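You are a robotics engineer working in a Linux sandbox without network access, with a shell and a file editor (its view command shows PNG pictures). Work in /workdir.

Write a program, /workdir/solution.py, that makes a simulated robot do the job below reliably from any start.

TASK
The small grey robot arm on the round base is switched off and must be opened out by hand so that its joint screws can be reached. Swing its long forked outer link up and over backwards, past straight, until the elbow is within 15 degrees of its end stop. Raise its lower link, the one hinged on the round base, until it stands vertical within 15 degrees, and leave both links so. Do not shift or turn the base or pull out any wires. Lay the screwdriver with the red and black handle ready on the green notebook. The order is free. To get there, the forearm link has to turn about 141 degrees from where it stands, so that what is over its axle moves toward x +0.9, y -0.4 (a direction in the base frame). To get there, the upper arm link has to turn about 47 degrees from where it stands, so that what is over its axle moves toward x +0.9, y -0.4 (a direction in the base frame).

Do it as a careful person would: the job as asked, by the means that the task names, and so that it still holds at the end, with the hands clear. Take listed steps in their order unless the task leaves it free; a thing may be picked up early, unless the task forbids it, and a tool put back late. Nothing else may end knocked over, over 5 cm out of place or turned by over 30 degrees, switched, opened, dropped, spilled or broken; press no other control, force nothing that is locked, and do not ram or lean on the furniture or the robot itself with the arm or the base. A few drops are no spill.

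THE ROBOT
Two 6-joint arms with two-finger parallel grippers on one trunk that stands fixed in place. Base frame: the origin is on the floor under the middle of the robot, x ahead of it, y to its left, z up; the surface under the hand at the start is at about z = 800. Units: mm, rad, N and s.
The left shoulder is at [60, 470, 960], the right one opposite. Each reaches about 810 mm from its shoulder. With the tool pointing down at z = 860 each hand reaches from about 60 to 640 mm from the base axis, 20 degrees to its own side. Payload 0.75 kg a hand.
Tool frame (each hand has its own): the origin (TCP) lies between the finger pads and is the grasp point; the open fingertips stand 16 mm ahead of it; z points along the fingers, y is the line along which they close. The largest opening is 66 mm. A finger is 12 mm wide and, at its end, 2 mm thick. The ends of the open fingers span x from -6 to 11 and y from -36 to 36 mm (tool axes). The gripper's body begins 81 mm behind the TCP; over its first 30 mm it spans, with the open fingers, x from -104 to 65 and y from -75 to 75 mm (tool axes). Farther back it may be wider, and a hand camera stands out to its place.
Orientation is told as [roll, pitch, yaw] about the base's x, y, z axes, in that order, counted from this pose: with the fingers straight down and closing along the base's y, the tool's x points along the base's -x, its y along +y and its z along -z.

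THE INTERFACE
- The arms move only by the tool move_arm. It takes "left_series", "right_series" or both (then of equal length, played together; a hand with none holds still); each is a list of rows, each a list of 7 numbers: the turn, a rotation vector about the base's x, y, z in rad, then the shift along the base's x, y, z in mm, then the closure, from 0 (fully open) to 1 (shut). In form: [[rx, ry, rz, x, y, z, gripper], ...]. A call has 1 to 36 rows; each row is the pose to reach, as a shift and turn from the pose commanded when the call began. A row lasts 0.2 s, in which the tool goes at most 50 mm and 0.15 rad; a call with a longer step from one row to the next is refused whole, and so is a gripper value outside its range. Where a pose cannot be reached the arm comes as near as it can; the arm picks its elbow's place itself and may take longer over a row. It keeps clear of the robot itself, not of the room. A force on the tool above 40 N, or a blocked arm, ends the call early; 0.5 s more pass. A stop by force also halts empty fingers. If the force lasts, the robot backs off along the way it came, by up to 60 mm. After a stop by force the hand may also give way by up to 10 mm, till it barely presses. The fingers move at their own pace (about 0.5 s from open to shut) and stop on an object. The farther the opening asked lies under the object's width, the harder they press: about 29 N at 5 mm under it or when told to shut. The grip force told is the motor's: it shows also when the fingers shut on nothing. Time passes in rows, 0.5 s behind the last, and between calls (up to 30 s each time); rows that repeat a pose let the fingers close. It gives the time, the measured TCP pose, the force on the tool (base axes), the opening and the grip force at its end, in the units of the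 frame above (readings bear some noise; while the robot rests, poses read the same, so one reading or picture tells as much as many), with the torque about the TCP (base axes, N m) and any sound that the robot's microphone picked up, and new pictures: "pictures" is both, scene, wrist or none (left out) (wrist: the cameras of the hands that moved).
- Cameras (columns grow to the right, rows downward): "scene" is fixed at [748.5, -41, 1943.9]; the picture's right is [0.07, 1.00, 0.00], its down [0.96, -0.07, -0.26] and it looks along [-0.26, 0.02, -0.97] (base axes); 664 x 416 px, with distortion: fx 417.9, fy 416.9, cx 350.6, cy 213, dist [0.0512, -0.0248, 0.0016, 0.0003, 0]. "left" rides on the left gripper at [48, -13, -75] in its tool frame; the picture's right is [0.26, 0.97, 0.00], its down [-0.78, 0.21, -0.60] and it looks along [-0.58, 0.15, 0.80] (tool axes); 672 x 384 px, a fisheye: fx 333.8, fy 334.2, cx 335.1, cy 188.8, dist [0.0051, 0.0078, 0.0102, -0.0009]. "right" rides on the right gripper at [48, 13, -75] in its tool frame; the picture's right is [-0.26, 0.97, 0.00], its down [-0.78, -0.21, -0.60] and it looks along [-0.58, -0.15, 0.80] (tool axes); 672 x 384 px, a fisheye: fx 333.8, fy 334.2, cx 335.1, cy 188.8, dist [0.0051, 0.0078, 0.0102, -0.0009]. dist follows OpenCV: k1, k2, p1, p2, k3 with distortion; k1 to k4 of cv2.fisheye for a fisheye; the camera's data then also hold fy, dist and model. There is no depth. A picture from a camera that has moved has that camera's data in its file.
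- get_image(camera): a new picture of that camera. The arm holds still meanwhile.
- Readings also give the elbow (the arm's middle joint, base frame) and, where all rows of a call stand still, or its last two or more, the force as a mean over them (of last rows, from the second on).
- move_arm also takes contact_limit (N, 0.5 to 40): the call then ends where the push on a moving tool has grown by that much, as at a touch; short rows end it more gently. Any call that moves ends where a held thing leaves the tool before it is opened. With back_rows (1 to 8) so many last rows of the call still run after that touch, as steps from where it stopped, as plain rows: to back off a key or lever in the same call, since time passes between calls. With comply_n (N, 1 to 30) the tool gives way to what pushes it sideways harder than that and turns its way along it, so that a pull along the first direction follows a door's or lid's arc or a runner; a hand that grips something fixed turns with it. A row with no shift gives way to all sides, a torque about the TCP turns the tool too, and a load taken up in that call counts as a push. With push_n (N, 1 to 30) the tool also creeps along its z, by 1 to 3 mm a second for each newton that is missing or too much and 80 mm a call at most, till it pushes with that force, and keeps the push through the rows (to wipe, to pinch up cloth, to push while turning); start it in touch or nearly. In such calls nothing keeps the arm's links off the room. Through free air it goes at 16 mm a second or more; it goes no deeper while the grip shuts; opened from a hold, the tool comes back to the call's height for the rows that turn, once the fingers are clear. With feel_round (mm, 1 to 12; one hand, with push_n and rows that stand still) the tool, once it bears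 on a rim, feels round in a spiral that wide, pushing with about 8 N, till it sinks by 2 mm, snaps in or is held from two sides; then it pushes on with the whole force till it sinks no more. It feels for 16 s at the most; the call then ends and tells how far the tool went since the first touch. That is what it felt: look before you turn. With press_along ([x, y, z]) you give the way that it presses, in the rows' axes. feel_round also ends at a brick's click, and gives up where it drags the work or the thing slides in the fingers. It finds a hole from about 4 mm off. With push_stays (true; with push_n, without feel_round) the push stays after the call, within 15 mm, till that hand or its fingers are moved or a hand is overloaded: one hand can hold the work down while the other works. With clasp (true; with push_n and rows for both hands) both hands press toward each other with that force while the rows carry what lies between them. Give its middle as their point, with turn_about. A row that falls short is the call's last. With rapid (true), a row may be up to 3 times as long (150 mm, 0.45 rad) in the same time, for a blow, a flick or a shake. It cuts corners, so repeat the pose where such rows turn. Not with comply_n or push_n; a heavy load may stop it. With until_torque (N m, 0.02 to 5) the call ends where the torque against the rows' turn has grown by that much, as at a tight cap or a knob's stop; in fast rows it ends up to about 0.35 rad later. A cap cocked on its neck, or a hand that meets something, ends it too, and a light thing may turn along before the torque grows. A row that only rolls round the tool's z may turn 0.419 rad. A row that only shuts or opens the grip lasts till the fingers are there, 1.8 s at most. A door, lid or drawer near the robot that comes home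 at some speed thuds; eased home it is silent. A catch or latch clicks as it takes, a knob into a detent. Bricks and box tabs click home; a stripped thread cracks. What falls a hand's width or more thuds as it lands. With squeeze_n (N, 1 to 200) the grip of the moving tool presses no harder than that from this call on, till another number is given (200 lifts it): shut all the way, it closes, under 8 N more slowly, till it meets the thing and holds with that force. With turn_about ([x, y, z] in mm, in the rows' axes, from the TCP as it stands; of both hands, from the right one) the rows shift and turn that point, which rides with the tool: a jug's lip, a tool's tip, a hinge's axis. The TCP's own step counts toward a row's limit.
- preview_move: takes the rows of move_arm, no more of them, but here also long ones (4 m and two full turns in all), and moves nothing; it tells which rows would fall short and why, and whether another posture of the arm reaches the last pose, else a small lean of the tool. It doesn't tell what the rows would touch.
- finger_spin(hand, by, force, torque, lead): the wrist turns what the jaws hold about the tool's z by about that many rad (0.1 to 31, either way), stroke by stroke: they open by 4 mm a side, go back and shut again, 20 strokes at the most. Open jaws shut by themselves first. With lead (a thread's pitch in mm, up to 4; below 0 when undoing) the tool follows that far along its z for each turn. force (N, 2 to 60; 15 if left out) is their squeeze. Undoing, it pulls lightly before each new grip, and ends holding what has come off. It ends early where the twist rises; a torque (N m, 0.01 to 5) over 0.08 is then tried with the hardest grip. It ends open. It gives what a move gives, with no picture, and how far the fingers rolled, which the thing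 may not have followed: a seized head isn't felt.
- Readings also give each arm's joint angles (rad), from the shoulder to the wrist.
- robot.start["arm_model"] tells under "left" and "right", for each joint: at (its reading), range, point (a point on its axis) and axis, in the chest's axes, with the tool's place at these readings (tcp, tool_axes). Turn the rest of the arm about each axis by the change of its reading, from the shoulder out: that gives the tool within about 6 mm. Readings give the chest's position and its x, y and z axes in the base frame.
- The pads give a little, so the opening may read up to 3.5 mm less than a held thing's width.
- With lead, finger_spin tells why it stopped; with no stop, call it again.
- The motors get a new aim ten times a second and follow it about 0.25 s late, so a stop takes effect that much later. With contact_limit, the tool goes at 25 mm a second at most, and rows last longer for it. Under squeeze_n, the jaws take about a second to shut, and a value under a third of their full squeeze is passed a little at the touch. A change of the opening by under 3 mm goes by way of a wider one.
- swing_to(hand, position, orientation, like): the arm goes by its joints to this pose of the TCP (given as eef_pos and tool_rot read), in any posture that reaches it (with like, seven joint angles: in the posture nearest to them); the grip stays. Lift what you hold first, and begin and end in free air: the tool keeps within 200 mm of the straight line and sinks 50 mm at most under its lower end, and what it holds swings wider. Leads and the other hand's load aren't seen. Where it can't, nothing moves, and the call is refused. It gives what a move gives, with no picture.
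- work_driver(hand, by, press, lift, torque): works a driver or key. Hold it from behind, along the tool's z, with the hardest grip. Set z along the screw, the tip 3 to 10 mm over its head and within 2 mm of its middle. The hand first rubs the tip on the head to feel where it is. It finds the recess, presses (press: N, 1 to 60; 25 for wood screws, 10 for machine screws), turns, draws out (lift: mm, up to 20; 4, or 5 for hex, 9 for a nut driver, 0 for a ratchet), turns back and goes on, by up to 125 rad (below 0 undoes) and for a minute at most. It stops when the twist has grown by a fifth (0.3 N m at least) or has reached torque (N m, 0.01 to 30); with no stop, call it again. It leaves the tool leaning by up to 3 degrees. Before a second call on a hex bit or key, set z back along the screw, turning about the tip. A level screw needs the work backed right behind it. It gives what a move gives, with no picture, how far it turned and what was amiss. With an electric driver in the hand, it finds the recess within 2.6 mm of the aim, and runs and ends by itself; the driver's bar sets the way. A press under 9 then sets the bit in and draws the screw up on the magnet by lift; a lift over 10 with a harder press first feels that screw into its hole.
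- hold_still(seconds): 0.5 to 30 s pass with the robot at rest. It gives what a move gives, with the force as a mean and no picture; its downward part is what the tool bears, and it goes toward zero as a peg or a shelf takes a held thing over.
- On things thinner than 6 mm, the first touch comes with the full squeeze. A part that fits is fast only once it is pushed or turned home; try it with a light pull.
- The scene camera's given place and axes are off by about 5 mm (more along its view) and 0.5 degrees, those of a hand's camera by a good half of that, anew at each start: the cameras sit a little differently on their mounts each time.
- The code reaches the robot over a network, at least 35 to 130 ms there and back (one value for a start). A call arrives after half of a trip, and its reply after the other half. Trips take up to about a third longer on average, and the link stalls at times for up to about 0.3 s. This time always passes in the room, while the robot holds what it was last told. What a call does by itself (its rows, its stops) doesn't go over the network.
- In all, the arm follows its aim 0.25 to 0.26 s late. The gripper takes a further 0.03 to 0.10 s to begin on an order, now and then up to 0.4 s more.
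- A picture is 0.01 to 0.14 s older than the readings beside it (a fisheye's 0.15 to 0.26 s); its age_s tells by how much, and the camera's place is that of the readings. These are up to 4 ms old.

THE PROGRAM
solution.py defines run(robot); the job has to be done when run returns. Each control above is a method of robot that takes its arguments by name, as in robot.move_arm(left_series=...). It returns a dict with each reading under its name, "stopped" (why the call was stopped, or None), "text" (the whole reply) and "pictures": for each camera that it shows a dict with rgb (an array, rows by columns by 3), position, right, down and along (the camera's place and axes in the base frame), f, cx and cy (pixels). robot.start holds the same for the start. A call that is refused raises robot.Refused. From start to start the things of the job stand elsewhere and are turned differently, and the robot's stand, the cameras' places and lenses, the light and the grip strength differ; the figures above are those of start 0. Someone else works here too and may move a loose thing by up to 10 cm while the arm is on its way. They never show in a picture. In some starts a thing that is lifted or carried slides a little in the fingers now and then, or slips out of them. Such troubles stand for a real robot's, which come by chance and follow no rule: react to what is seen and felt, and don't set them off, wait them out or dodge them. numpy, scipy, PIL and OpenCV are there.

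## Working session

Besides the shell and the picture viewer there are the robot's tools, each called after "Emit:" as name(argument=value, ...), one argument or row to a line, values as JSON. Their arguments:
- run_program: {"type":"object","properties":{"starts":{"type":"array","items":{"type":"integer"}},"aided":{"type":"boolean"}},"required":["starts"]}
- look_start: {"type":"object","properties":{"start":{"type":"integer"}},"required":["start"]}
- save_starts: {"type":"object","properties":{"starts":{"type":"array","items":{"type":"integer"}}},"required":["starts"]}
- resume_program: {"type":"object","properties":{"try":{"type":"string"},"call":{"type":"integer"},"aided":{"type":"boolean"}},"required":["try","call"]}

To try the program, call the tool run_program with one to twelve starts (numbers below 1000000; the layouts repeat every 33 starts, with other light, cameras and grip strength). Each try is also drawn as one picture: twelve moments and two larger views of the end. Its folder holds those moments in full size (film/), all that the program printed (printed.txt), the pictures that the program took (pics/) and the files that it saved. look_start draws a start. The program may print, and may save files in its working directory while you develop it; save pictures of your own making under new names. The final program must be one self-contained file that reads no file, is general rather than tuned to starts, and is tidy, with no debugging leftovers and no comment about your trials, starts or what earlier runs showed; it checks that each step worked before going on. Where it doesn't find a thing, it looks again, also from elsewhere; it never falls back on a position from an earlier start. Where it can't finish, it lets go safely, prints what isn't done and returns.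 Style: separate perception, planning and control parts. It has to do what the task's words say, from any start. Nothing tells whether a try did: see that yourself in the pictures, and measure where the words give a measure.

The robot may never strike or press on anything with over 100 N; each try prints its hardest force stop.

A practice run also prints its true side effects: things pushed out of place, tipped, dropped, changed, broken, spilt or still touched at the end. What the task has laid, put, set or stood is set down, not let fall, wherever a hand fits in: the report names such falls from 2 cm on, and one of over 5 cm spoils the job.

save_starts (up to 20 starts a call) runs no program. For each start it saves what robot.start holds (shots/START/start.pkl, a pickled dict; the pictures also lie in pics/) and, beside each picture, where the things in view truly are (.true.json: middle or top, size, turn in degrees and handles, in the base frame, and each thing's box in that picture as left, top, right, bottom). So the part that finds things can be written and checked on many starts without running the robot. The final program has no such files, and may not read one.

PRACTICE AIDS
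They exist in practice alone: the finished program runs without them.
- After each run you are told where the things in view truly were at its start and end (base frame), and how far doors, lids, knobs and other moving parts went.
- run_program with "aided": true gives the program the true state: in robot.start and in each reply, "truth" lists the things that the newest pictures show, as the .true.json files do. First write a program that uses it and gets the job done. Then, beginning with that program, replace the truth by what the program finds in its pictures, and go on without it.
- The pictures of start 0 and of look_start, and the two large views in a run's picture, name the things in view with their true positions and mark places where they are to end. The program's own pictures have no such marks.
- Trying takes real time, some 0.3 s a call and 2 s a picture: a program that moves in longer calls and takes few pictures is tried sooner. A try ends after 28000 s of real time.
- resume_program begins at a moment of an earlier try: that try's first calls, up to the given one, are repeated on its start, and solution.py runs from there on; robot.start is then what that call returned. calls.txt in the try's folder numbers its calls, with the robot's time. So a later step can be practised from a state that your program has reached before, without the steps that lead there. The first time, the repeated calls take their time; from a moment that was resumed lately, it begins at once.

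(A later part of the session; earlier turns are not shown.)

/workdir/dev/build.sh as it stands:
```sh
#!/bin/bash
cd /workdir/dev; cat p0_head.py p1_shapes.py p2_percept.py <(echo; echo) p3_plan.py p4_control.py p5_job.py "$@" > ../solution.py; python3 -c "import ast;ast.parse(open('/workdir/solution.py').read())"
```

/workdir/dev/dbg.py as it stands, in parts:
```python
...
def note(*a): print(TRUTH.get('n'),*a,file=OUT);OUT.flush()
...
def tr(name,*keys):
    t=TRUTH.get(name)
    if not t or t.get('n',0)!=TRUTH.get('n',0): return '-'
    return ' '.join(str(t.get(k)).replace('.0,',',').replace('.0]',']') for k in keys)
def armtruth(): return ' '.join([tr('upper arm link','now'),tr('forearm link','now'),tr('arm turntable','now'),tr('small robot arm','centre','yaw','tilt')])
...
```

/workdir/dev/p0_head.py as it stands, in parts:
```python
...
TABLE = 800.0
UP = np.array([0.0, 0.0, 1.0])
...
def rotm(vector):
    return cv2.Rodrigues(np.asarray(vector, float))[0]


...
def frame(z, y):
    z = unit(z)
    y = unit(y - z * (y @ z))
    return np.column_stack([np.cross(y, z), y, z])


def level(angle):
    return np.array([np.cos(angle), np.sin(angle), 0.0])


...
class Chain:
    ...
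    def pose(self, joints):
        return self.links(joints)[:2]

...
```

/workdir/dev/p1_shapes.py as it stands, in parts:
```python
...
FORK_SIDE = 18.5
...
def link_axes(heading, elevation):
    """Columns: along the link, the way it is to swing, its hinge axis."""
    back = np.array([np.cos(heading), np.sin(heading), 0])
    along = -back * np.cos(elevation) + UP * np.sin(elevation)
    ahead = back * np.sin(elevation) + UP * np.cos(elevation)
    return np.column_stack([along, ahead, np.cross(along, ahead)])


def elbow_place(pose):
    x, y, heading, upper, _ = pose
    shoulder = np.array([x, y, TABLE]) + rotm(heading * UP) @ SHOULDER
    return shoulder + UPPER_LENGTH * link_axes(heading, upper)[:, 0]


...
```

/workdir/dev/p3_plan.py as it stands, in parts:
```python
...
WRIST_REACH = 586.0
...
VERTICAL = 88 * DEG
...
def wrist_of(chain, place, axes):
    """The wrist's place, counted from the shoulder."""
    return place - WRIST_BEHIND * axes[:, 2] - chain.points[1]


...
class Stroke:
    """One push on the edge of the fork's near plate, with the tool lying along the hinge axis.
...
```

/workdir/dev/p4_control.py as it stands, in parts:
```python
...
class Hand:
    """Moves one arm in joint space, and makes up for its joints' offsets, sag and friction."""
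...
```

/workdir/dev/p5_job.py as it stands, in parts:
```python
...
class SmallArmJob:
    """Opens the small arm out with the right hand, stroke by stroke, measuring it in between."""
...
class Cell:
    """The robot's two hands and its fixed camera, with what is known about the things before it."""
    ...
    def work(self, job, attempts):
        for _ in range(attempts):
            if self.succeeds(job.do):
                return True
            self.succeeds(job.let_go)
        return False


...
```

```bash
cd /workdir/runs; for s in 104 110 106 113; do echo == $s; grep ' arm ' 013_start$s/out.txt | sed 's/parts.*//' | cut -c1-150 | awk 'NR==4||NR==5||NR==7||NR==9'; done; for s in 103 106 110 113; do echo == $s; grep -B6 -A4 'PRINT Trouble' 013_start$s/out.txt | cut -c1-150; done;  for s in 109 114; do echo == $s; grep -B6 -A5 'PRINT Trouble' 013_start$s/out.txt | cut -c1-150; done
```

```text
== 104
13 arm right 0.59 kept 1 [ 762.  -276.   -24.6   42.7   38.9] dq [ 1.2  0.1  0.  -0.8 -1.1 -1.6] | 42.8 39.0 150.0 [762, -283, 824] -86.0 0 
58 arm right 0.64 kept 2 [ 761.4 -276.5  -23.5   43.1  134.7] dq [ 1.1  0.2  0.1 -0.9 -1.4 -1.8] | 43.2 134.6 - - 
107 arm right 0.59 kept 1 [ 761.3 -276.7  -25.4   66.2  179.8] dq [ 1.1  0.2  0.1 -0.9 -1.3 -1.8] | 66.1 180.0 148.7 [762, -283, 824] -86.0 0 
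149 arm right 0.57 kept 5 [ 761.8 -277.4  -22.2   89.   178.4] dq [ 1.1  0.2  0.1 -1.  -1.3 -1.9] | 88.8 180.0 155.9 [762, -283, 824] -86.0 0 
== 110
14 arm right 0.59 kept 1 [ 763.3 -293.4  -26.1   42.4   39. ] dq [-1.1  0.1 -0.2  0.9 -0.4  1. ] | 42.8 39.0 150.0 [762, -283, 824] -86.0 0 
60 arm right 0.65 kept 1 [ 764.3 -294.2  -25.6   43.1  133.3] dq [-1.1  0.2 -0.2  1.  -0.5  0.8] | 43.2 133.3 - - 
112 arm right 0.63 kept 2 [ 765.4 -294.9  -27.1   66.3  179.5] dq [-1.1  0.3 -0.3  1.  -0.3  1. ] | 66.1 180.0 149.5 - 
151 arm right 0.60 kept 3 [ 766.3 -295.1  -24.7   88.9  178.2] dq [-1.1  0.4 -0.4  1.1 -0.2  1. ] | 88.6 180.0 155.9 - 
== 106
13 arm right 0.56 kept 1 [ 757.6 -230.7  -25.6   42.3   39. ] dq [-0.6 -0.  -0.1  3.5  0.1  0.9] | 42.8 39.0 - [762, -233, 824] -86.0 0 
57 arm right 0.63 kept 3 [ 758.8 -231.1  -24.8   43.3  132.7] dq [-0.6  0.1 -0.   3.5 -0.1  0.9] | 43.3 132.7 - - 
107 arm right 0.63 kept 2 [ 759.4 -230.8  -26.7   65.9  179.5] dq [-0.6  0.2 -0.2  3.3  0.2  1. ] | 65.6 180.0 148.4 - 
145 arm right 0.64 kept 2 [ 759.9 -230.8  -24.5   88.1  178.8] dq [-0.6  0.2 -0.2  3.3  0.2  1. ] | 87.9 180.0 153.1 - 
== 113
13 arm right 0.58 kept 1 [ 769.1 -291.6  -25.6   42.9   38.8] dq [-0.5 -0.1 -0.1 -0.2 -2.4 -3.1] | 42.8 39.0 150.0 [762, -283, 824] -86.0 0 
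59 arm right 0.63 kept 2 [ 769.5 -292.4  -24.5   43.3  133.8] dq [-0.5  0.1 -0.  -0.2 -2.6 -3.2] | 43.2 133.7 - - 
109 arm right 0.65 kept 2 [ 770.5 -292.9  -27.1   67.2  179.6] dq [-0.5  0.1  0.  -0.  -2.7 -3.4] | 66.9 180.0 149.5 [762, -283, 824] -86.0 0 
147 arm right 0.66 kept 1 [ 770.6 -292.   -26.1   88.   178.8] dq [-0.5  0.2 -0.   0.  -2.7 -3.4] | 87.6 180.0 152.7 [762, -283, 824] -86.0 0 
== 103
153 find_book 0.81
153 book right 0.43 kept 2 [315.5  75.2 171. ] dq [-0.4  0.1  0.1  1.5  0.1  2.2] | [316, 71, 806] -99.0 0
156 find_driver 0.85
156 driver right 0.67 kept 0 [ 278.3 -206.7 -114.9  815.3    0.4] dq [-0.3  0.1  0.1  1.5  0.   2.1] | [279, -213, 815] -115.0 0
159 find_driver 0.57
159 driver right 0.35 fresh [ 326.4 -266.8 -108.2  815.8    1.1] dq [-0.3  0.1  0.1  1.5  0.   2.1] | [327, -275, 815] -111.0 0
159 PRINT Trouble: the screwdriver is no longer in view
159 grip ('right', 0.0, 66.0, array([ 288.5, -183.3,  886.4]), '[327, -275, 815] -111.0 0 [800, 831]')
165 find_book 0.82
165 book scene 0.79 kept 0 [317.   74.1 171. ] dq [] | [316, 71, 806] -99.0 0
165 find_driver 0.87
== 106
182 find_book 0.80
182 book left 0.64 kept 2 [364.3 228.   37.4] dq [-0.5 -0.3 -0.1  1.6  1.7  0.4] | [370, 219, 806] 128.0 0
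186 find_driver 0.85
186 driver left 0.71 kept 3 [319.6  36.9 117.4 815.5   0.5] dq [-0.4 -0.3 -0.1  1.7  2.  -0. ] | [322, 36, 815] 118.0 0
189 find_driver 0.80
189 driver left 0.63 fresh [323.4 -29.6 116.5 815.7   0.3] dq [-0.4 -0.3 -0.   1.6  1.7 -0.2] | [327, -30, 815] 118.0 0
189 PRINT Trouble: the screwdriver lies elsewhere now
189 grip ('left', 0.0, 66.0, array([324. ,  28.4, 878.4]), '[327, -30, 815] 118.0 0 [800, 831]')
196 find_book 0.92
196 book scene 0.71 kept 0 [363.1 226.7  37.4] dq [] | [370, 219, 806] 128.0 0
196 find_driver 0.90
== 110
158 find_book 0.75
158 book right 0.57 kept 7 [387.7  97.   11.3] dq [-0.5  0.4 -0.5  1.  -0.6  1.3] | [382, 102, 806] -79.0 0
161 find_driver 0.90
161 driver right 0.65 kept 4 [ 350.  -218.7   90.8  815.     2.4] dq [-0.5  0.4 -0.6  1.  -0.6  1.3] | [345, -216, 815] 91.0 0
164 find_driver 0.77
164 driver right 0.56 fresh [ 350.4 -141.    92.   815.3    1.3] dq [-0.5  0.4 -0.6  1.  -0.6  1.3] | [346, -139, 815] 92.0 0
164 PRINT Trouble: the screwdriver lies elsewhere now
164 grip ('right', 0.0, 65.9, array([ 349.6, -327. ,  862.2]), '[346, -139, 815] 92.0 0 [800, 831]')
170 find_book 0.91
170 book scene 0.83 kept 0 [386.7  98.6  11.1] dq [] | [382, 102, 806] -79.0 0
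170 find_driver 0.84
== 113
155 find_book 0.82
155 book right 0.56 kept 0 [344.5 197.2 125. ] dq [-0.1  0.2 -0.   0.  -2.7 -3.4] | [335, 198, 806] 35.0 0
159 find_driver 0.98
159 driver right 0.62 kept 2 [ 309.8 -234.9 -114.1  814.8    1.8] dq [-0.1  0.2 -0.  -0.  -2.6 -3.5] | [302, -233, 815] -114.0 0
162 find_driver 0.78
162 driver right 0.52 fresh [ 331.9 -282.8 -113.4  815.6    2.2] dq [-0.   0.2 -0.  -0.  -2.5 -3.5] | [323, -280, 815] -113.0 0
162 PRINT Trouble: the screwdriver lies elsewhere now
162 grip ('right', 0.0, 65.6, array([ 343.4, -161.8,  879.3]), '[323, -280, 815] -113.0 0 [800, 831]')
168 find_book 0.92
168 book scene 0.79 kept 0 [343.4 197.7 125.3] dq [] | [335, 198, 806] 35.0 0
168 find_driver 0.84
== 109
158 driver right 0.67 kept 2 [ 359.2 -104.4 -171.   814.     1.6] dq [ 0.1  0.2 -0.1 -0.9 -0.5  1.7] | [355, -102, 815] -170.0 0
161 find_driver 0.94
161 driver right 0.68 kept 1 [ 358.4 -104.8 -170.8  813.2    2.4] dq [ 0.1  0.2 -0.  -0.9 -0.5  1.7] | [355, -102, 815] -170.0 0
167 grip ('right', 1.0, 32.3, array([403.4, -96.3, 820.1]), '[355, -102, 816] -171.0 1 [800, 832]')
167 choose_way (array([279.,  57.,   7., 828.]), 15)
168   carry 18.7 [403.4 -96.4 849.5] [356, -102, 815] -172.0 3 [798, 833]
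168 PRINT Trouble: the screwdriver slipped out
169 grip ('right', 0.0, 66.0, array([403.5, -96.3, 851. ]), '[357, -103, 815] -172.0 0 [800, 831]')
175 find_book 0.89
175 book scene 0.75 kept 0 [324.4  63.4   6.9] dq [] | [321, 64, 806] 97.0 0
175 find_driver 0.85
175 driver scene 0.65 kept 2 [ 359.3 -105.3 -172.6  813.2    2.6] dq [] | [357, -103, 815] -172.0 0
== 114
164 choose_way (array([300.,   0.,   0., 816.]), 7)
165   carry 32.3 [ 330.9 -143.1  851.7] [373, -133, 850] 13.0 1 [833, 866]
166   carry 32.3 [ 325.7 -121.3  850.9] [368, -113, 848] 11.0 1 [832, 865]
167   carry 32.3 [320.5 -96.4 851.1] [363, -90, 849] 8.0 1 [833, 865]
168   carry 32.3 [313.9 -71.9 852. ] [356, -67, 850] 7.0 0 [834, 865]
169   carry 0.0 [311.3 -48.4 851.6] [350, -51, 815] 3.0 18 [795, 836]
169 PRINT Trouble: the screwdriver slipped out
170 grip ('right', 0.0, 65.9, array([311.5, -48.2, 851.8]), '[350, -52, 815] 3.0 22 [794, 836]')
177 find_book 0.87
177 book scene 0.75 kept 0 [376.2 181.6 114.4] dq [] | [368, 179, 806] 25.0 0
177 find_driver 0.83
177 driver scene 0.71 fresh [351.4 -49.4   4.1 815.5   0.9] dq [] | [350, -52, 815] 3.0 22
```

```bash
cd /workdir/dev; cat > ex10.py <<'E'

VAR=dict(aim=0.08,depth=(22,22),r=(61,46))
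def _tool_pose(self, angles, gap=0.0, back=0.0):
    if not self.waist: return _old_pose(self,angles,gap,back)
    arm = np.r_[self.arm[:3], angles]
    along, ahead, hinge = link_axes(arm[2], sum(angles)).T
    radius = np.interp(angles[0], [self.arm[3], VERTICAL], VAR['r'])
    depth = np.interp(angles[0], [self.arm[3], VERTICAL], VAR['depth'])
    aim = hinge + ahead * VAR['aim']
    touch = np.array([2.5, 7.5+0.27*(depth-22), 16 - depth])
    edge = elbow_place(arm) + radius * along - (8.6 + gap) * ahead - FORK_SIDE * hinge
    for slant in np.arange(0, 1.2, 0.01):
        axes = frame(aim + slant * (level(arm[2]) + 0.2 * UP), ahead)
        place = edge - axes @ touch
        if np.linalg.norm(wrist_of(self.chain, place, axes)) < WRIST_REACH:
            break
    global LAST
    LAST=self
    return place - back * axes[:, 2], axes
LAST=None
_old_pose=Stroke.tool_pose;Stroke.tool_pose=_tool_pose
_step=Hand.step
def _s(self,joints,row_length=30.0):
    _step(self,joints,row_length)
    if row_length==10 and LAST is not None:
        p,a=self.pose();g,_=self.chain.pose(joints);R=rotm(LAST.arm[2]*UP)
        note('  push tcp',(p-[*LAST.arm[:2],TABLE])@R,'err',(p-g)@R,'z',np.round(a[:,2]@R,2).tolist(),armtruth())
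Hand.step=_s
def _run(robot):
    cell=Cell(robot);cell.work(SmallArmJob(cell),2)
E
./build.sh dbg.py ex10.py
```

```text
(no output)
```

Emit:
run_program(
  starts=[104,110],
  aided=true,
)

```text
start 104: the program ran to its end; ended at 131 s after 147 calls; force stops 0; side effects: none; picture: runs/014_start104/film.png
truly, at the start (base frame, mm): forearm link middle [696.0, -251.0, 938.0], turned to 39.0 degrees (shut 0.0, open 180.0); upper arm link middle [742.0, -276.0, 903.0], turned to 42.8 degrees (shut 15.0, open 165.0); cross screwdriver middle [302.0, -163.0, 815.0], turned 136.0 degrees; notebook middle [332.0, 191.0, 806.0], turned 10.0 degrees; square usb plug middle [515.0, -282.0, 806.0], turned -90.0 degrees; usb stick middle [552.0, 394.0, 804.0], turned -110.0 degrees
truly, at the end (base frame, mm): forearm link middle [780.0, -291.0, 990.0], turned to 180.0 degrees (shut 0.0, open 180.0); upper arm link middle [776.0, -292.0, 920.0], turned to 87.2 degrees (shut 15.0, open 165.0); cross screwdriver middle [302.0, -163.0, 815.0], turned 136.0 degrees; notebook middle [332.0, 191.0, 806.0], turned 10.0 degrees; elbow servo lead middle [769.0, -313.0, 924.0]; shoulder servo lead middle [788.0, -363.0, 869.0]; red jumper wire middle [733.0, -380.0, 845.0]; brown jumper wire middle [733.0, -379.0, 843.0]; red power wire middle [723.0, -421.0, 830.0]; arm turntable middle [775.0, -272.0, 862.0], turned to 150.3 degrees (shut 0.0, open 180.0); base servo lead middle [802.0, -396.0, 833.0]; second shoulder servo lead middle [830.0, -321.0, 856.0]; controller board middle [668.0, -383.0, 807.0], turned -87.0 degrees; breadboard middle [703.0, -440.0, 804.0], turned -83.0 degrees; small robot arm middle [762.0, -283.0, 824.0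], turned -85.0 degrees; supply rocker switch middle [946.0, -467.0, 937.0], turned to 11.0 degrees (shut -11.0, open 11.0)
truly, parts that move: forearm link turns from 0 (shut) to 180 (open) degrees: 39 at the start, 39 to 180 on the way, 180 at the end; upper arm link turns from 15 (shut) to 165 (open) degrees: 42.8 at the start, 42.8 to 87.2 on the way, 87.2 at the end; arm turntable turns from 0 (shut) to 180 (open) degrees: 150 at the start, 149.3 to 150.7 on the way, 150.3 at the end; board socket slides from 0 (shut) to 0 (open) mm: -0 at the start, -0 to -0 on the way, -0 at the end; reset button slides from 0 (shut) to 1 (open) mm: -0 at the start, -0 to -0 on the way, -0 at the end; right arrow key slides from 0 (shut) to 2 (open) mm: -0 at the start, -0 to -0 on the way, -0 at the end; end key slides from 0 (shut) to 2 (open) mm: -0 at the start, -0 to -0 on the way, -0 at the end; down arrow key slides from 0 (shut) to 2 (open) mm: -0 at the start, -0 to -0 on the way, -0 at the end

start 110: the program ran to its end; ended at 140 s after 147 calls; force stops 0; side effects: none; picture: runs/014_start110/film.png
truly, at the start (base frame, mm): forearm link middle [696.0, -251.0, 938.0], turned to 39.0 degrees (shut 0.0, open 180.0); upper arm link middle [742.0, -276.0, 903.0], turned to 42.8 degrees (shut 15.0, open 165.0); cross screwdriver middle [345.0, -216.0, 815.0], turned 91.0 degrees; notebook middle [382.0, 102.0, 806.0], turned -79.0 degrees; square usb plug middle [515.0, -282.0, 806.0], turned -90.0 degrees; usb stick middle [552.0, 394.0, 804.0], turned -110.0 degrees
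truly, at the end (base frame, mm): forearm link middle [787.0, -291.0, 990.0], turned to 180.0 degrees (shut 0.0, open 180.0); upper arm link middle [780.0, -291.0, 920.0], turned to 90.5 degrees (shut 15.0, open 165.0); cross screwdriver middle [345.0, -216.0, 815.0], turned 91.0 degrees; notebook middle [382.0, 102.0, 806.0], turned -79.0 degrees; elbow servo lead middle [774.0, -314.0, 924.0]; shoulder servo lead middle [791.0, -360.0, 868.0]; red jumper wire middle [733.0, -380.0, 845.0]; brown jumper wire middle [732.0, -378.0, 843.0]; red power wire middle [723.0, -421.0, 830.0]; arm turntable middle [773.0, -271.0, 862.0], turned to 157.4 degrees (shut 0.0, open 180.0); base servo lead middle [802.0, -395.0, 833.0]; second shoulder servo lead middle [829.0, -316.0, 856.0]; controller board middle [667.0, -383.0, 807.0], turned -87.0 degrees; breadboard middle [703.0, -440.0, 804.0], turned -83.0 degrees; board socket middle [631.0, -374.0, 809.0], slid to -0.0 (shut 0.0, open 0.0); reset button middle [638.0, -362.0, 807.0], slid to -0.0 (shut 0.0, open 1.0)
truly, parts that move: forearm link turns from 0 (shut) to 180 (open) degrees: 39 at the start, 39 to 180 on the way, 180 at the end; upper arm link turns from 15 (shut) to 165 (open) degrees: 42.8 at the start, 42.8 to 90.5 on the way, 90.5 at the end; board socket slides from 0 (shut) to 0 (open) mm: -0 at the start, -0 to -0 on the way, -0 at the end; arm turntable turns from 0 (shut) to 180 (open) degrees: 150 at the start, 149.1 to 157.4 on the way, 157.4 at the end; reset button slides from 0 (shut) to 1 (open) mm: -0 at the start, -0 to -0 on the way, -0 at the end; right arrow key slides from 0 (shut) to 2 (open) mm: -0 at the start, -0 to -0 on the way, -0 at the end; end key slides from 0 (shut) to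 2 (open) mm: -0 at the start, -0 to -0 on the way, -0 at the end; down arrow key slides from 0 (shut) to 2 (open) mm: -0 at the start, -0 to -0 on the way, -0 at the end
```

```bash
cd /workdir/runs; for s in 104 110; do echo == $s; grep push 014_start$s/out.txt | cut -c1-150 | tail -17; done
```

```text
== 104
122   push tcp [-38.  -16.3 232.7] err [0.9 0.1 0.7] z [0.08, 1.0, -0.01] 66.1 180.0 149.5 [762, -283, 824] -86.0 0
123   push tcp [-35.1 -17.2 231. ] err [ 0.2 -0.7 -1.6] z [0.08, 1.0, -0.02] 66.1 180.0 149.5 [762, -283, 824] -86.0 0
124   push tcp [-31.5 -16.3 231.9] err [ 0.1  0.2 -0.9] z [0.08, 1.0, -0.02] 66.1 180.0 149.5 [762, -283, 824] -86.0 0
125   push tcp [-28.9 -16.5 233. ] err [-1.  -0.   0.1] z [0.07, 1.0, -0.02] 66.1 180.0 149.5 [762, -283, 824] -86.0 0
126   push tcp [-23.6 -15.8 232.8] err [0.6 0.7 0.1] z [0.07, 1.0, -0.02] 66.1 180.0 149.5 [762, -283, 824] -86.0 0
127   push tcp [-23.2 -15.3 232.2] err [-1.2  1.2 -0.4] z [0.07, 1.0, -0.03] 66.1 180.0 149.5 [762, -283, 824] -86.0 0
128   push tcp [-18.8 -15.3 233.6] err [-2.2  1.1  0.9] z [0.08, 1.0, -0.03] 67.4 180.0 149.5 [762, -283, 824] -86.0 0
129   push tcp [-12.6 -14.9 235.2] err [-1.5  1.3  2.6] z [0.1, 0.99, -0.02] 69.5 180.0 149.5 [762, -283, 824] -86.0 0
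130   push tcp [ -5.3 -15.8 233.9] err [0.4 0.2 1.5] z [0.14, 0.99, -0.01] 71.8 180.0 149.5 [762, -283, 824] -86.0 0
131   push tcp [ -0.6 -15.6 235.9] err [-0.4  0.   3.8] z [0.17, 0.98, -0.02] 73.3 180.0 149.6 [762, -283, 824] -86.0 0
132   push tcp [  4.9 -15.  229.8] err [-0.2  0.6 -1.7] z [0.2, 0.98, -0.01] 76.5 180.0 150.1 [762, -283, 824] -86.0 0
133   push tcp [ 10.8 -15.4 229.2] err [ 0.4  0.1 -1.6] z [0.23, 0.97, -0.02] 78.2 180.0 150.1 [762, -283, 824] -85.0 0
134   push tcp [ 15.  -15.  231.4] err [-0.6  0.4  1.3] z [0.26, 0.97, 0.0] 79.9 180.0 150.1 [762, -283, 824] -85.0 0
135   push tcp [ 21.3 -15.6 230.1] err [ 0.5 -0.5  1. ] z [0.29, 0.96, 0.0] 81.8 180.0 150.2 [762, -283, 824] -85.0 0
136   push tcp [ 25.1 -15.7 229.9] err [-0.7 -0.6  1.9] z [0.31, 0.95, -0.0] 83.1 180.0 150.2 [762, -283, 824] -85.0 0
137   push tcp [ 31.5 -15.6 230.1] err [ 0.6 -0.6  3.3] z [0.35, 0.94, 0.02] 85.2 180.0 150.2 [762, -283, 824] -85.0 0
138   push tcp [ 35.9 -15.4 228.9] err [ 0.  -0.6  3.4] z [0.38, 0.93, 0.02] 86.9 180.0 150.2 [762, -283, 824] -85.0 0
== 110
122   push tcp [-36.7 -15.7 237.3] err [0.4 0.7 4.6] z [0.08, 1.0, -0.01] 66.8 180.0 149.3 [762, -283, 824] -86.0 0
123   push tcp [-32.4 -17.9 230.7] err [ 1.1 -1.4 -2.5] z [0.08, 1.0, -0.02] 66.8 180.0 149.3 [762, -283, 824] -86.0 0
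124   push tcp [-30.2 -17.2 231.4] err [-0.4 -0.7 -2. ] z [0.08, 1.0, -0.02] 66.8 180.0 149.3 [762, -283, 824] -86.0 0
125   push tcp [-24.9 -18.3 232.2] err [ 1.2 -1.8 -1.2] z [0.08, 1.0, -0.02] 66.8 180.0 149.3 [762, -283, 824] -86.0 0
126   push tcp [-23.2 -16.3 232.2] err [-0.8  0.2 -1.1] z [0.07, 1.0, -0.03] 66.8 180.0 149.3 [762, -283, 824] -86.0 0
127   push tcp [-21.9 -15.4 233.3] err [-1.7  1.   0.3] z [0.07, 1.0, -0.03] 66.9 180.0 149.3 [762, -283, 824] -86.0 0
128   push tcp [-17.1 -15.  234.1] err [-2.2  1.5  1.1] z [0.07, 1.0, -0.03] 68.6 180.0 149.3 [762, -283, 824] -86.0 0
129   push tcp [ -8.3 -16.7 235.2] err [ 1.3 -0.4  2.3] z [0.1, 0.99, -0.03] 71.2 180.0 149.3 [762, -283, 824] -86.0 0
130   push tcp [ -2.8 -16.4 235.3] err [ 1.6 -0.3  2.8] z [0.13, 0.99, -0.02] 73.0 180.0 149.3 [762, -283, 824] -86.0 0
131   push tcp [  0.5 -16.9 234.9] err [-0.3 -1.   2.8] z [0.16, 0.99, -0.01] 74.1 180.0 149.4 [762, -283, 824] -86.0 0
132   push tcp [  5.8 -16.5 235. ] err [-0.2 -0.7  3.4] z [0.18, 0.98, -0.01] 76.2 180.0 149.5 [762, -283, 824] -86.0 0
133   push tcp [ 12.1 -16.9 234.3] err [ 1.  -1.3  3.5] z [0.21, 0.98, -0.01] 78.2 180.0 149.5 [762, -283, 824] -86.0 0
134   push tcp [ 16.9 -16.9 231. ] err [ 0.8 -1.5  1. ] z [0.24, 0.97, -0.01] 80.6 180.0 150.2 [762, -283, 824] -86.0 0
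135   push tcp [ 21.5 -16.6 230.2] err [ 0.5 -1.3  1.2] z [0.26, 0.96, -0.01] 81.9 180.0 151.8 [762, -283, 824] -86.0 0
136   push tcp [ 25.1 -13.  225.4] err [-0.9  2.1 -2.6] z [0.3, 0.95, -0.01] 83.9 180.0 157.1 [762, -283, 824] -86.0 0
137   push tcp [ 29.7 -10.5 215.6] err [ -1.1   4.5 -11.1] z [0.32, 0.95, -0.01] 89.1 180.0 157.4 [762, -283, 824] -86.0 0
138   push tcp [ 34.1 -13.  214.8] err [ -1.5   2.1 -10.6] z [0.34, 0.94, -0.01] 90.4 180.0 157.4 [762, -283, 824] -86.0 0
```

```bash
cd /workdir/dev; python3 - <<'E'
s=open('ex10.py').read()
s=s.replace("VAR=dict(aim=0.08,depth=(22,22),r=(61,46))","VAR=dict(aim=0.15,depth=(24,19),r=(60,48))")
s=s.replace("""note('  push tcp',(p-[*LAST.arm[:2],TABLE])@R,'err',(p-g)@R,'z',np.round(a[:,2]@R,2).tolist(),armtruth())""",
"""note(' push err',(p-g)@R,'lag',np.round(1000*(self.command-self.readings)).astype(int),'F',np.array(self.reply['right_wrist_force'])@R,tr('upper arm link','now'),tr('arm turntable','now'))""")
open('ex10.py','w').write(s)
E
./build.sh dbg.py ex10.py
```

```text
(no output)
```

Emit:
run_program(
  starts=[104,110,1,106,29],
  aided=true,
)

```text
start 104: the program ran to its end; ended at 132 s after 148 calls; force stops 0; side effects: none; picture: runs/015_start104/film.png
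truly, at the start (base frame, mm): forearm link middle [696.0, -251.0, 938.0], turned to 39.0 degrees (shut 0.0, open 180.0); upper arm link middle [742.0, -276.0, 903.0], turned to 42.8 degrees (shut 15.0, open 165.0); cross screwdriver middle [302.0, -163.0, 815.0], turned 136.0 degrees; notebook middle [332.0, 191.0, 806.0], turned 10.0 degrees; square usb plug middle [515.0, -282.0, 806.0], turned -90.0 degrees; usb stick middle [552.0, 394.0, 804.0], turned -110.0 degrees
truly, at the end (base frame, mm): forearm link middle [779.0, -291.0, 990.0], turned to 180.0 degrees (shut 0.0, open 180.0); upper arm link middle [775.0, -292.0, 920.0], turned to 87.1 degrees (shut 15.0, open 165.0); cross screwdriver middle [302.0, -163.0, 815.0], turned 136.0 degrees; notebook middle [332.0, 191.0, 806.0], turned 10.0 degrees; elbow servo lead middle [768.0, -313.0, 924.0]; shoulder servo lead middle [788.0, -364.0, 869.0]; red jumper wire middle [733.0, -381.0, 845.0]; red power wire middle [723.0, -421.0, 830.0]; arm turntable middle [775.0, -273.0, 862.0], turned to 148.6 degrees (shut 0.0, open 180.0); base servo lead middle [802.0, -396.0, 833.0]; second shoulder servo lead middle [831.0, -323.0, 856.0]; controller board middle [668.0, -383.0, 807.0], turned -87.0 degrees; breadboard middle [703.0, -440.0, 804.0], turned -83.0 degrees; supply rocker switch middle [946.0, -467.0, 937.0], turned to 11.0 degrees (shut -11.0, open 11.0); red five volt post nut middle [939.0, -436.0, 904.0], turned to 0.0 degrees (shut 0.0, open 360.0); red nine volt post nut middle [939.0, -436.0, 878.0], turned to 0.0 degrees (shut 0.0, open 360.0)
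truly, parts that move: forearm link turns from 0 (shut) to 180 (open) degrees: 39 at the start, 39 to 180 on the way, 180 at the end; upper arm link turns from 15 (shut) to 165 (open) degrees: 42.8 at the start, 42.8 to 87.1 on the way, 87.1 at the end; arm turntable turns from 0 (shut) to 180 (open) degrees: 150 at the start, 148.3 to 150 on the way, 148.6 at the end; board socket slides from 0 (shut) to 0 (open) mm: -0 at the start, -0 to -0 on the way, -0 at the end; reset button slides from 0 (shut) to 1 (open) mm: -0 at the start, -0 to -0 on the way, -0 at the end; right arrow key slides from 0 (shut) to 2 (open) mm: -0 at the start, -0 to -0 on the way, -0 at the end; end key slides from 0 (shut) to 2 (open) mm: -0 at the start, -0 to -0 on the way, -0 at the end; down arrow key slides from 0 (shut) to 2 (open) mm: -0 at the start, -0 to -0 on the way, -0 at the end

start 110: the program ran to its end; ended at 139 s after 149 calls; force stops 0; side effects: none; picture: runs/015_start110/film.png
truly, at the start (base frame, mm): forearm link middle [696.0, -251.0, 938.0], turned to 39.0 degrees (shut 0.0, open 180.0); upper arm link middle [742.0, -276.0, 903.0], turned to 42.8 degrees (shut 15.0, open 165.0); cross screwdriver middle [345.0, -216.0, 815.0], turned 91.0 degrees; notebook middle [382.0, 102.0, 806.0], turned -79.0 degrees; square usb plug middle [515.0, -282.0, 806.0], turned -90.0 degrees; usb stick middle [552.0, 394.0, 804.0], turned -110.0 degrees
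truly, at the end (base frame, mm): forearm link middle [781.0, -292.0, 990.0], turned to 180.0 degrees (shut 0.0, open 180.0); upper arm link middle [776.0, -292.0, 920.0], turned to 87.9 degrees (shut 15.0, open 165.0); cross screwdriver middle [345.0, -216.0, 815.0], turned 91.0 degrees; notebook middle [382.0, 102.0, 806.0], turned -79.0 degrees; elbow servo lead middle [769.0, -313.0, 924.0]; shoulder servo lead middle [788.0, -363.0, 870.0]; red jumper wire middle [732.0, -380.0, 845.0]; brown jumper wire middle [732.0, -378.0, 843.0]; red power wire middle [723.0, -420.0, 830.0]; arm turntable middle [775.0, -272.0, 862.0], turned to 149.3 degrees (shut 0.0, open 180.0); base servo lead middle [802.0, -395.0, 833.0]; second shoulder servo lead middle [831.0, -322.0, 856.0]; controller board middle [667.0, -383.0, 807.0], turned -87.0 degrees; breadboard middle [703.0, -439.0, 804.0], turned -82.0 degrees; board socket middle [630.0, -374.0, 809.0], slid to -0.0 (shut 0.0, open 0.0); reset button middle [638.0, -362.0, 807.0], slid to -0.0 (shut 0.0, open 1.0)
truly, parts that move: forearm link turns from 0 (shut) to 180 (open) degrees: 39 at the start, 39 to 180 on the way, 180 at the end; upper arm link turns from 15 (shut) to 165 (open) degrees: 42.8 at the start, 42.8 to 87.9 on the way, 87.9 at the end; board socket slides from 0 (shut) to 0 (open) mm: -0 at the start, -0 to -0 on the way, -0 at the end; arm turntable turns from 0 (shut) to 180 (open) degrees: 150 at the start, 149.1 to 150.5 on the way, 149.3 at the end; reset button slides from 0 (shut) to 1 (open) mm: -0 at the start, -0 to -0 on the way, -0 at the end; right arrow key slides from 0 (shut) to 2 (open) mm: -0 at the start, -0 to -0 on the way, -0 at the end; end key slides from 0 (shut) to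 2 (open) mm: -0 at the start, -0 to -0 on the way, -0 at the end; down arrow key slides from 0 (shut) to 2 (open) mm: -0 at the start, -0 to -0 on the way, -0 at the end

start 1: the program ran to its end; ended at 135 s after 149 calls; force stops 0; side effects: none; picture: runs/015_start1/film.png
truly, at the start (base frame, mm): forearm link middle [696.0, -251.0, 938.0], turned to 39.0 degrees (shut 0.0, open 180.0); upper arm link middle [742.0, -276.0, 903.0], turned to 42.8 degrees (shut 15.0, open 165.0); cross screwdriver middle [314.0, -188.0, 815.0], turned 18.0 degrees; notebook middle [373.0, 126.0, 806.0], turned -14.0 degrees; square usb plug middle [515.0, -282.0, 806.0], turned -90.0 degrees; usb stick middle [552.0, 394.0, 804.0], turned -110.0 degrees
truly, at the end (base frame, mm): forearm link middle [780.0, -292.0, 990.0], turned to 180.0 degrees (shut 0.0, open 180.0); upper arm link middle [776.0, -293.0, 920.0], turned to 87.8 degrees (shut 15.0, open 165.0); cross screwdriver middle [314.0, -188.0, 815.0], turned 18.0 degrees; notebook middle [373.0, 126.0, 806.0], turned -14.0 degrees; elbow servo lead middle [768.0, -313.0, 924.0]; shoulder servo lead middle [787.0, -363.0, 870.0]; red jumper wire middle [732.0, -379.0, 845.0]; brown jumper wire middle [732.0, -378.0, 843.0]; red power wire middle [723.0, -420.0, 830.0]; arm turntable middle [775.0, -273.0, 862.0], turned to 148.3 degrees (shut 0.0, open 180.0); base servo lead middle [802.0, -395.0, 833.0]; second shoulder servo lead middle [831.0, -323.0, 856.0]; controller board middle [667.0, -383.0, 807.0], turned -87.0 degrees; breadboard middle [703.0, -439.0, 804.0], turned -82.0 degrees; small robot arm middle [762.0, -283.0, 824.0], turned -86.0 degrees; supply rocker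 switch middle [946.0, -467.0, 937.0], turned to 11.0 degrees (shut -11.0, open 11.0)
truly, parts that move: forearm link turns from 0 (shut) to 180 (open) degrees: 39 at the start, 39 to 180 on the way, 180 at the end; upper arm link turns from 15 (shut) to 165 (open) degrees: 42.8 at the start, 42.8 to 87.8 on the way, 87.8 at the end; board socket slides from 0 (shut) to 0 (open) mm: -0 at the start, -0 to -0 on the way, -0 at the end; arm turntable turns from 0 (shut) to 180 (open) degrees: 150 at the start, 147.6 to 150.6 on the way, 148.3 at the end; reset button slides from 0 (shut) to 1 (open) mm: -0 at the start, -0 to -0 on the way, -0 at the end; right arrow key slides from 0 (shut) to 2 (open) mm: -0 at the start, -0 to -0 on the way, -0 at the end; end key slides from 0 (shut) to 2 (open) mm: -0 at the start, -0 to -0 on the way, -0 at the end; down arrow key slides from 0 (shut) to 2 (open) mm: -0 at the start, -0 to -0 on the way, -0 at the end

start 106: the program ran to its end; ended at 131 s after 146 calls; force stops 0; side effects: none; picture: runs/015_start106/film.png
truly, at the start (base frame, mm): forearm link middle [696.0, -201.0, 938.0], turned to 39.0 degrees (shut 0.0, open 180.0); upper arm link middle [742.0, -226.0, 903.0], turned to 42.8 degrees (shut 15.0, open 165.0); cross screwdriver middle [348.0, -114.0, 815.0], turned 122.0 degrees; notebook middle [370.0, 219.0, 806.0], turned 128.0 degrees; usb stick middle [552.0, 444.0, 804.0], turned -110.0 degrees; square usb plug middle [515.0, -232.0, 806.0], turned -90.0 degrees
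truly, at the end (base frame, mm): forearm link middle [780.0, -242.0, 990.0], turned to 180.0 degrees (shut 0.0, open 180.0); upper arm link middle [776.0, -242.0, 920.0], turned to 87.4 degrees (shut 15.0, open 165.0); cross screwdriver middle [348.0, -114.0, 815.0], turned 122.0 degrees; notebook middle [370.0, 219.0, 806.0], turned 128.0 degrees; elbow servo lead middle [769.0, -264.0, 924.0]; shoulder servo lead middle [788.0, -314.0, 869.0]; red jumper wire middle [733.0, -331.0, 845.0]; brown jumper wire middle [733.0, -329.0, 843.0]; red power wire middle [723.0, -371.0, 830.0]; arm turntable middle [775.0, -223.0, 862.0], turned to 149.4 degrees (shut 0.0, open 180.0); green link wire middle [756.0, -375.0, 817.0]; base servo lead middle [802.0, -346.0, 833.0]; second shoulder servo lead middle [831.0, -272.0, 856.0]; controller board middle [668.0, -333.0, 807.0], turned -87.0 degrees; breadboard middle [703.0, -390.0, 804.0], turned -83.0 degrees; board socket middle [631.0, -324.0, 809.0], slid to -0.0 (shut 0.0, open 0.0)
truly, parts that move: forearm link turns from 0 (shut) to 180 (open) degrees: 39 at the start, 39 to 180 on the way, 180 at the end; upper arm link turns from 15 (shut) to 165 (open) degrees: 42.8 at the start, 42.8 to 87.4 on the way, 87.4 at the end; board socket slides from 0 (shut) to 0 (open) mm: -0 at the start, -0 to -0 on the way, -0 at the end; reset button slides from 0 (shut) to 1 (open) mm: -0 at the start, -0 to -0 on the way, -0 at the end; arm turntable turns from 0 (shut) to 180 (open) degrees: 150 at the start, 148.8 to 150.2 on the way, 149.4 at the end; right arrow key slides from 0 (shut) to 2 (open) mm: -0 at the start, -0 to -0 on the way, -0 at the end; end key slides from 0 (shut) to 2 (open) mm: -0 at the start,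 -0 to -0 on the way, -0 at the end; down arrow key slides from 0 (shut) to 2 (open) mm: -0 at the start, -0 to -0 on the way, -0 at the end

start 29: the program ran to its end; ended at 132 s after 147 calls; force stops 0; side effects: none; picture: runs/015_start29/film.png
truly, at the start (base frame, mm): forearm link middle [696.0, -251.0, 938.0], turned to 39.0 degrees (shut 0.0, open 180.0); upper arm link middle [742.0, -276.0, 903.0], turned to 42.8 degrees (shut 15.0, open 165.0); cross screwdriver middle [303.0, -141.0, 815.0], turned -33.0 degrees; notebook middle [397.0, 206.0, 806.0], turned -157.0 degrees; square usb plug middle [515.0, -282.0, 806.0], turned -90.0 degrees; usb stick middle [552.0, 394.0, 804.0], turned -110.0 degrees
truly, at the end (base frame, mm): forearm link middle [780.0, -291.0, 990.0], turned to 180.0 degrees (shut 0.0, open 180.0); upper arm link middle [776.0, -292.0, 920.0], turned to 87.3 degrees (shut 15.0, open 165.0); cross screwdriver middle [303.0, -141.0, 815.0], turned -33.0 degrees; notebook middle [397.0, 206.0, 806.0], turned -157.0 degrees; elbow servo lead middle [768.0, -313.0, 924.0]; shoulder servo lead middle [788.0, -363.0, 870.0]; red jumper wire middle [732.0, -379.0, 845.0]; red power wire middle [723.0, -420.0, 830.0]; arm turntable middle [775.0, -272.0, 862.0], turned to 150.4 degrees (shut 0.0, open 180.0); base servo lead middle [802.0, -395.0, 833.0]; second shoulder servo lead middle [830.0, -321.0, 856.0]; controller board middle [667.0, -383.0, 807.0], turned -87.0 degrees; breadboard middle [703.0, -439.0, 804.0], turned -82.0 degrees; board socket middle [630.0, -374.0, 809.0], slid to -0.0 (shut 0.0, open 0.0); small robot arm middle [762.0, -283.0, 824.0], turned -86.0 degrees; supply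 rocker switch middle [945.0, -468.0, 937.0], turned to 11.0 degrees (shut -11.0, open 11.0)
truly, parts that move: forearm link turns from 0 (shut) to 180 (open) degrees: 39 at the start, 39 to 180 on the way, 180 at the end; upper arm link turns from 15 (shut) to 165 (open) degrees: 42.8 at the start, 42.8 to 87.3 on the way, 87.3 at the end; board socket slides from 0 (shut) to 0 (open) mm: -0 at the start, -0 to -0 on the way, -0 at the end; arm turntable turns from 0 (shut) to 180 (open) degrees: 150 at the start, 149.7 to 150.5 on the way, 150.4 at the end; reset button slides from 0 (shut) to 1 (open) mm: -0 at the start, -0 to -0 on the way, -0 at the end; right arrow key slides from 0 (shut) to 2 (open) mm: -0 at the start, -0 to -0 on the way, -0 at the end; end key slides from 0 (shut) to 2 (open) mm: -0 at the start, -0 to -0 on the way, -0 at the end; down arrow key slides from 0 (shut) to 2 (open) mm: -0 at the start, -0 to -0 on the way, -0 at the end
```

```bash
cd /workdir/runs; for s in 104 110 1; do echo == $s; grep push 015_start$s/out.txt | cut -c9-150 | tail -13 | tr -s ' '; done
```

```text
== 104
h err [-1. 1.4 -0.6] lag [ -3 13 -23 31 19 -18] F [-18.1 -7.3 2. ] 66.2 148.4
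h err [-0.7 -0.1 -0.1] lag [ -4 17 -31 25 14 -8] F [-25.1 -13.1 1. ] 66.2 148.4
h err [-0.5 0.4 0.4] lag [ -5 18 -30 27 20 -12] F [-24.4 -11.8 0.7] 68.2 148.4
h err [-2.2 1.2 1.6] lag [ -6 15 -26 22 10 -11] F [-26.3 -11.2 1.8] 69.6 148.4
h err [-0.9 0.4 3.2] lag [ -6 20 -26 22 2 -6] F [-25.9 -12.5 1.8] 71.6 148.4
h err [-0.5 0.3 1.9] lag [ -2 19 -23 25 0 -6] F [-24.4 -13.7 3.6] 73.6 148.5
h err [-0.1 0.1 0.5] lag [ -1 16 -18 22 -3 -7] F [-23.3 -12.4 4. ] 76.0 148.5
h err [ 0.1 -0.1 -0.1] lag [ 1 -21 -12 27 3 -18] F [28.2 12.3 0.2] 78.2 148.5
h err [-0. 0.4 0.9] lag [ -1 15 -11 36 -3 -26] F [-23.6 -13. 4.1] 79.9 148.5
h err [-0.1 -0.6 2. ] lag [ 1 3 1 38 -6 -25] F [3.9 2.3 4.5] 81.5 148.6
h err [ 1. -1.1 3. ] lag [ 4 -2 8 39 -4 -32] F [16.8 7.8 5.3] 83.6 148.6
h err [ 0.7 -0.1 2.6] lag [ 4 11 10 41 1 -41] F [7.1 3.1 8.1] 85.6 148.6
h err [-0.6 -0.4 2.7] lag [ 1 23 -11 37 -1 -27] F [-17.3 -9.7 6.6] 87.0 148.6
== 110
h err [-0.5 0.3 1.6] lag [ -3 15 -31 24 15 -10] F [-23.9 -12.6 0.2] 66.4 149.1
h err [-0.6 0.6 1.7] lag [ -2 14 -28 21 15 -10] F [-24.4 -13.2 1.5] 66.6 149.1
h err [-1.1 1.4 2.2] lag [ -4 10 -16 27 8 -15] F [-24.5 -13.1 1.8] 68.4 149.2
h err [-0.8 -0.1 -0.2] lag [ -4 12 -24 21 1 -8] F [-24.4 -13.8 0.5] 70.7 149.2
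h err [-0.6 0.5 0.5] lag [ -4 9 -16 24 5 -16] F [-26.9 -13.7 2.2] 72.5 149.2
h err [-0.4 0.5 1. ] lag [ -1 -12 -1 35 -4 -22] F [9. 5. 2.2] 74.5 149.2
h err [-0.6 0.9 1.8] lag [ -2 10 -10 35 0 -21] F [-2.2 -1.7 4.4] 76.3 149.2
h err [-1.2 0.8 2.9] lag [ -2 12 -14 31 -5 -21] F [-22.2 -12.4 2.9] 77.8 149.3
h err [-0.4 1.4 3.5] lag [ 0 -18 9 28 -4 -30] F [12.1 6.2 1.6] 80.0 149.3
h err [-0.3 0.6 2.7] lag [ -2 12 11 37 -4 -38] F [-8.2 -4.6 7.4] 81.8 149.3
h err [-0.2 -0.2 2. ] lag [ 1 14 14 33 -6 -41] F [-12.8 -8.8 9.1] 83.8 149.3
h err [-0.6 -0.2 1.9] lag [ 5 1 21 36 -11 -40] F [13.1 7. 7.3] 85.7 149.3
h err [-0. 0. 1.6] lag [ 5 7 23 45 -8 -46] F [ 2.5 -0.3 8.2] 87.8 149.3
== 1
h err [ 0.1 0.2 -1. ] lag [ -1 13 -30 24 16 -13] F [-23.3 -13.3 0.5] 66.2 147.7
h err [-0.8 1. -0.1] lag [ -1 13 -30 19 7 -4] F [-24.3 -15.5 0.5] 66.5 147.7
h err [-3.4 2.2 0.1] lag [ -6 16 -37 16 12 -5] F [-24.8 -13.4 0.6] 67.8 147.7
h err [ 1.8 -1.1 1.9] lag [ -5 9 -15 30 5 -20] F [-26.3 -13.4 -0.2] 70.7 147.7
h err [-0.1 -0.1 2.7] lag [ -5 14 -22 21 4 -10] F [-26.4 -14.4 0.5] 72.0 147.8
h err [ 0.1 -0.5 4. ] lag [ -4 19 -21 23 -1 -10] F [-19.7 -11.7 3.3] 73.7 147.8
h err [ 0.2 -0.9 -1.9] lag [ 1 2 -19 21 0 -6] F [18.5 9.4 3.5] 76.9 148.2
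h err [-0.8 -0.3 -1.8] lag [ -1 21 -40 15 -1 3] F [-20.4 -13. 2.7] 78.5 148.2
h err [ 0.8 -0.1 -1.2] lag [ -1 14 -31 22 -2 -10] F [-14.4 -8.1 3.4] 80.7 148.2
h err [ 1.1 -0.1 0.8] lag [ 2 -31 -4 37 -2 -28] F [ 9.6 4.5 -3.7] 82.6 148.3
h err [-1.1 -0.1 1.8] lag [ 1 0 -5 36 -7 -19] F [7.3 3.9 3.6] 83.5 148.3
h err [-0. -0.6 2. ] lag [ 3 12 -9 39 -6 -20] F [1.9 0.9 4.9] 85.5 148.3
h err [ 0.1 -0.4 3. ] lag [ 3 16 -12 34 -5 -18] F [7.1 3.9 7.2] 87.4 148.3
```

```bash
cd /workdir/runs; for k in 'driver scene' 'driver right' 'driver left' 'book scene' 'book right' 'book left' 'arm scene' 'arm right'; do echo -n "$k: "; cat 012_*/out.txt 013_*/out.txt | grep " $k " | awk '{print $4}' | sort | awk '{a[NR]=$1} END{print NR, a[1],a[2],a[3],a[4],"med",a[int(NR/2)]}'; done; for k in find_book find_driver; do echo -n "$k: "; cat 012_*/out.txt 013_*/out.txt | grep " $k " | awk '{print $3}' | sort | head -8 | tr '\n' ' '; echo; done; grep -h '!!\|sound' 012_*/out.txt 013_*/out.txt | cut -c1-160 | head; grep -h "grip.*1.0, 3" 012_*/out.txt 013_*/out.txt | awk '{print $5,$(NF-7), $(NF-1),$NF}' | tr '\n' ';'; echo; grep -h carry 012_*/out.txt 013_*/out.txt | awk '{print $(NF-4)}' | tr -d ']' | sort -n | uniq -c | tr -s ' \n' ' '
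cd ../dev; python3 - <<'E'
import glob,cv2,numpy as np
fs=[sorted(glob.glob(f'/workdir/runs/013_start{s}/m*_driver_[rl]*.png'))[-1] for s in (102,103,107,111,116,110)]
ims=[cv2.resize(cv2.imread(f),None,fx=.7,fy=.7,interpolation=cv2.INTER_AREA) for f in fs]
cv2.imwrite('/workdir/pics/v.png',np.vstack([np.hstack(ims[:3]),np.hstack(ims[3:])]))
E
```

```text
driver scene: 46 0.41 0.45 0.45 0.46 med 0.62
driver right: 40 0.35 0.52 0.55 0.56 med 0.64
driver left: 20 0.56 0.57 0.59 0.60 med 0.64
book scene: 94 0.49 0.50 0.54 0.58 med 0.74
book right: 15 0.43 0.44 0.56 0.57 med 0.61
book left: 10 0.61 0.64 0.66 0.67 med 0.68
arm scene: 32 0.46 0.51 0.51 0.52 med 0.56
arm right: 128 0.53 0.53 0.54 0.55 med 0.63
find_book: 0.51 0.53 0.54 0.58 0.59 0.60 0.61 0.63 
find_driver: 0.57 0.61 0.71 0.76 0.77 0.77 0.78 0.78 
174 !! stopped in row 2 (right hand): the held thing left the tool; the commanded pose is now the measured one []
175 !! stopped in row 2 (left hand): the held thing left the tool; the commanded pose is now the measured one []
32.0, 817.9]), [800, 831]');31.6, 822.6]), [800, 831]');31.6, 822.7]), [798, 833]');32.8, ]), [794, 837]');31.9, 821.3]), [800, 831]');31.7, 818.4]), [799, 832]');31.2, 819.9]), [800, 831]');32.0, 820.8]), [800, 831]');31.4, ]), [800, 831]');31.9, 819.3]), [800, 831]');31.2, 819.1]), [798, 833]');31.6, 818.4]), [799, 832]');31.2, 821.6]), [800, 831]');31.6, 821.7]), [799, 832]');31.6, 819.2]), [799, 831]');32.1, 819.2]), [799, 831]');32.3, 820.1]), [800, 832]');31.7, ]), [799, 832]');32.1, 821.7]), [798, 833]');32.0, 820.9]), [800, 831]');31.9, 818.7]), [800, 831]');31.9, 819.9]), [799, 832]');32.3, 818.5]), [800, 831]');31.7, 822.4]), [795, 836]');31.1, 819.6]), [797, 834]');31.4, 819.2]), [799, 832]');
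 2 815 1 816 1 817 1 840 2 842 3 843 6 844 10 845 19 846 31 847 57 848 62 849 35 850 14 851 4 852 1 857 
```

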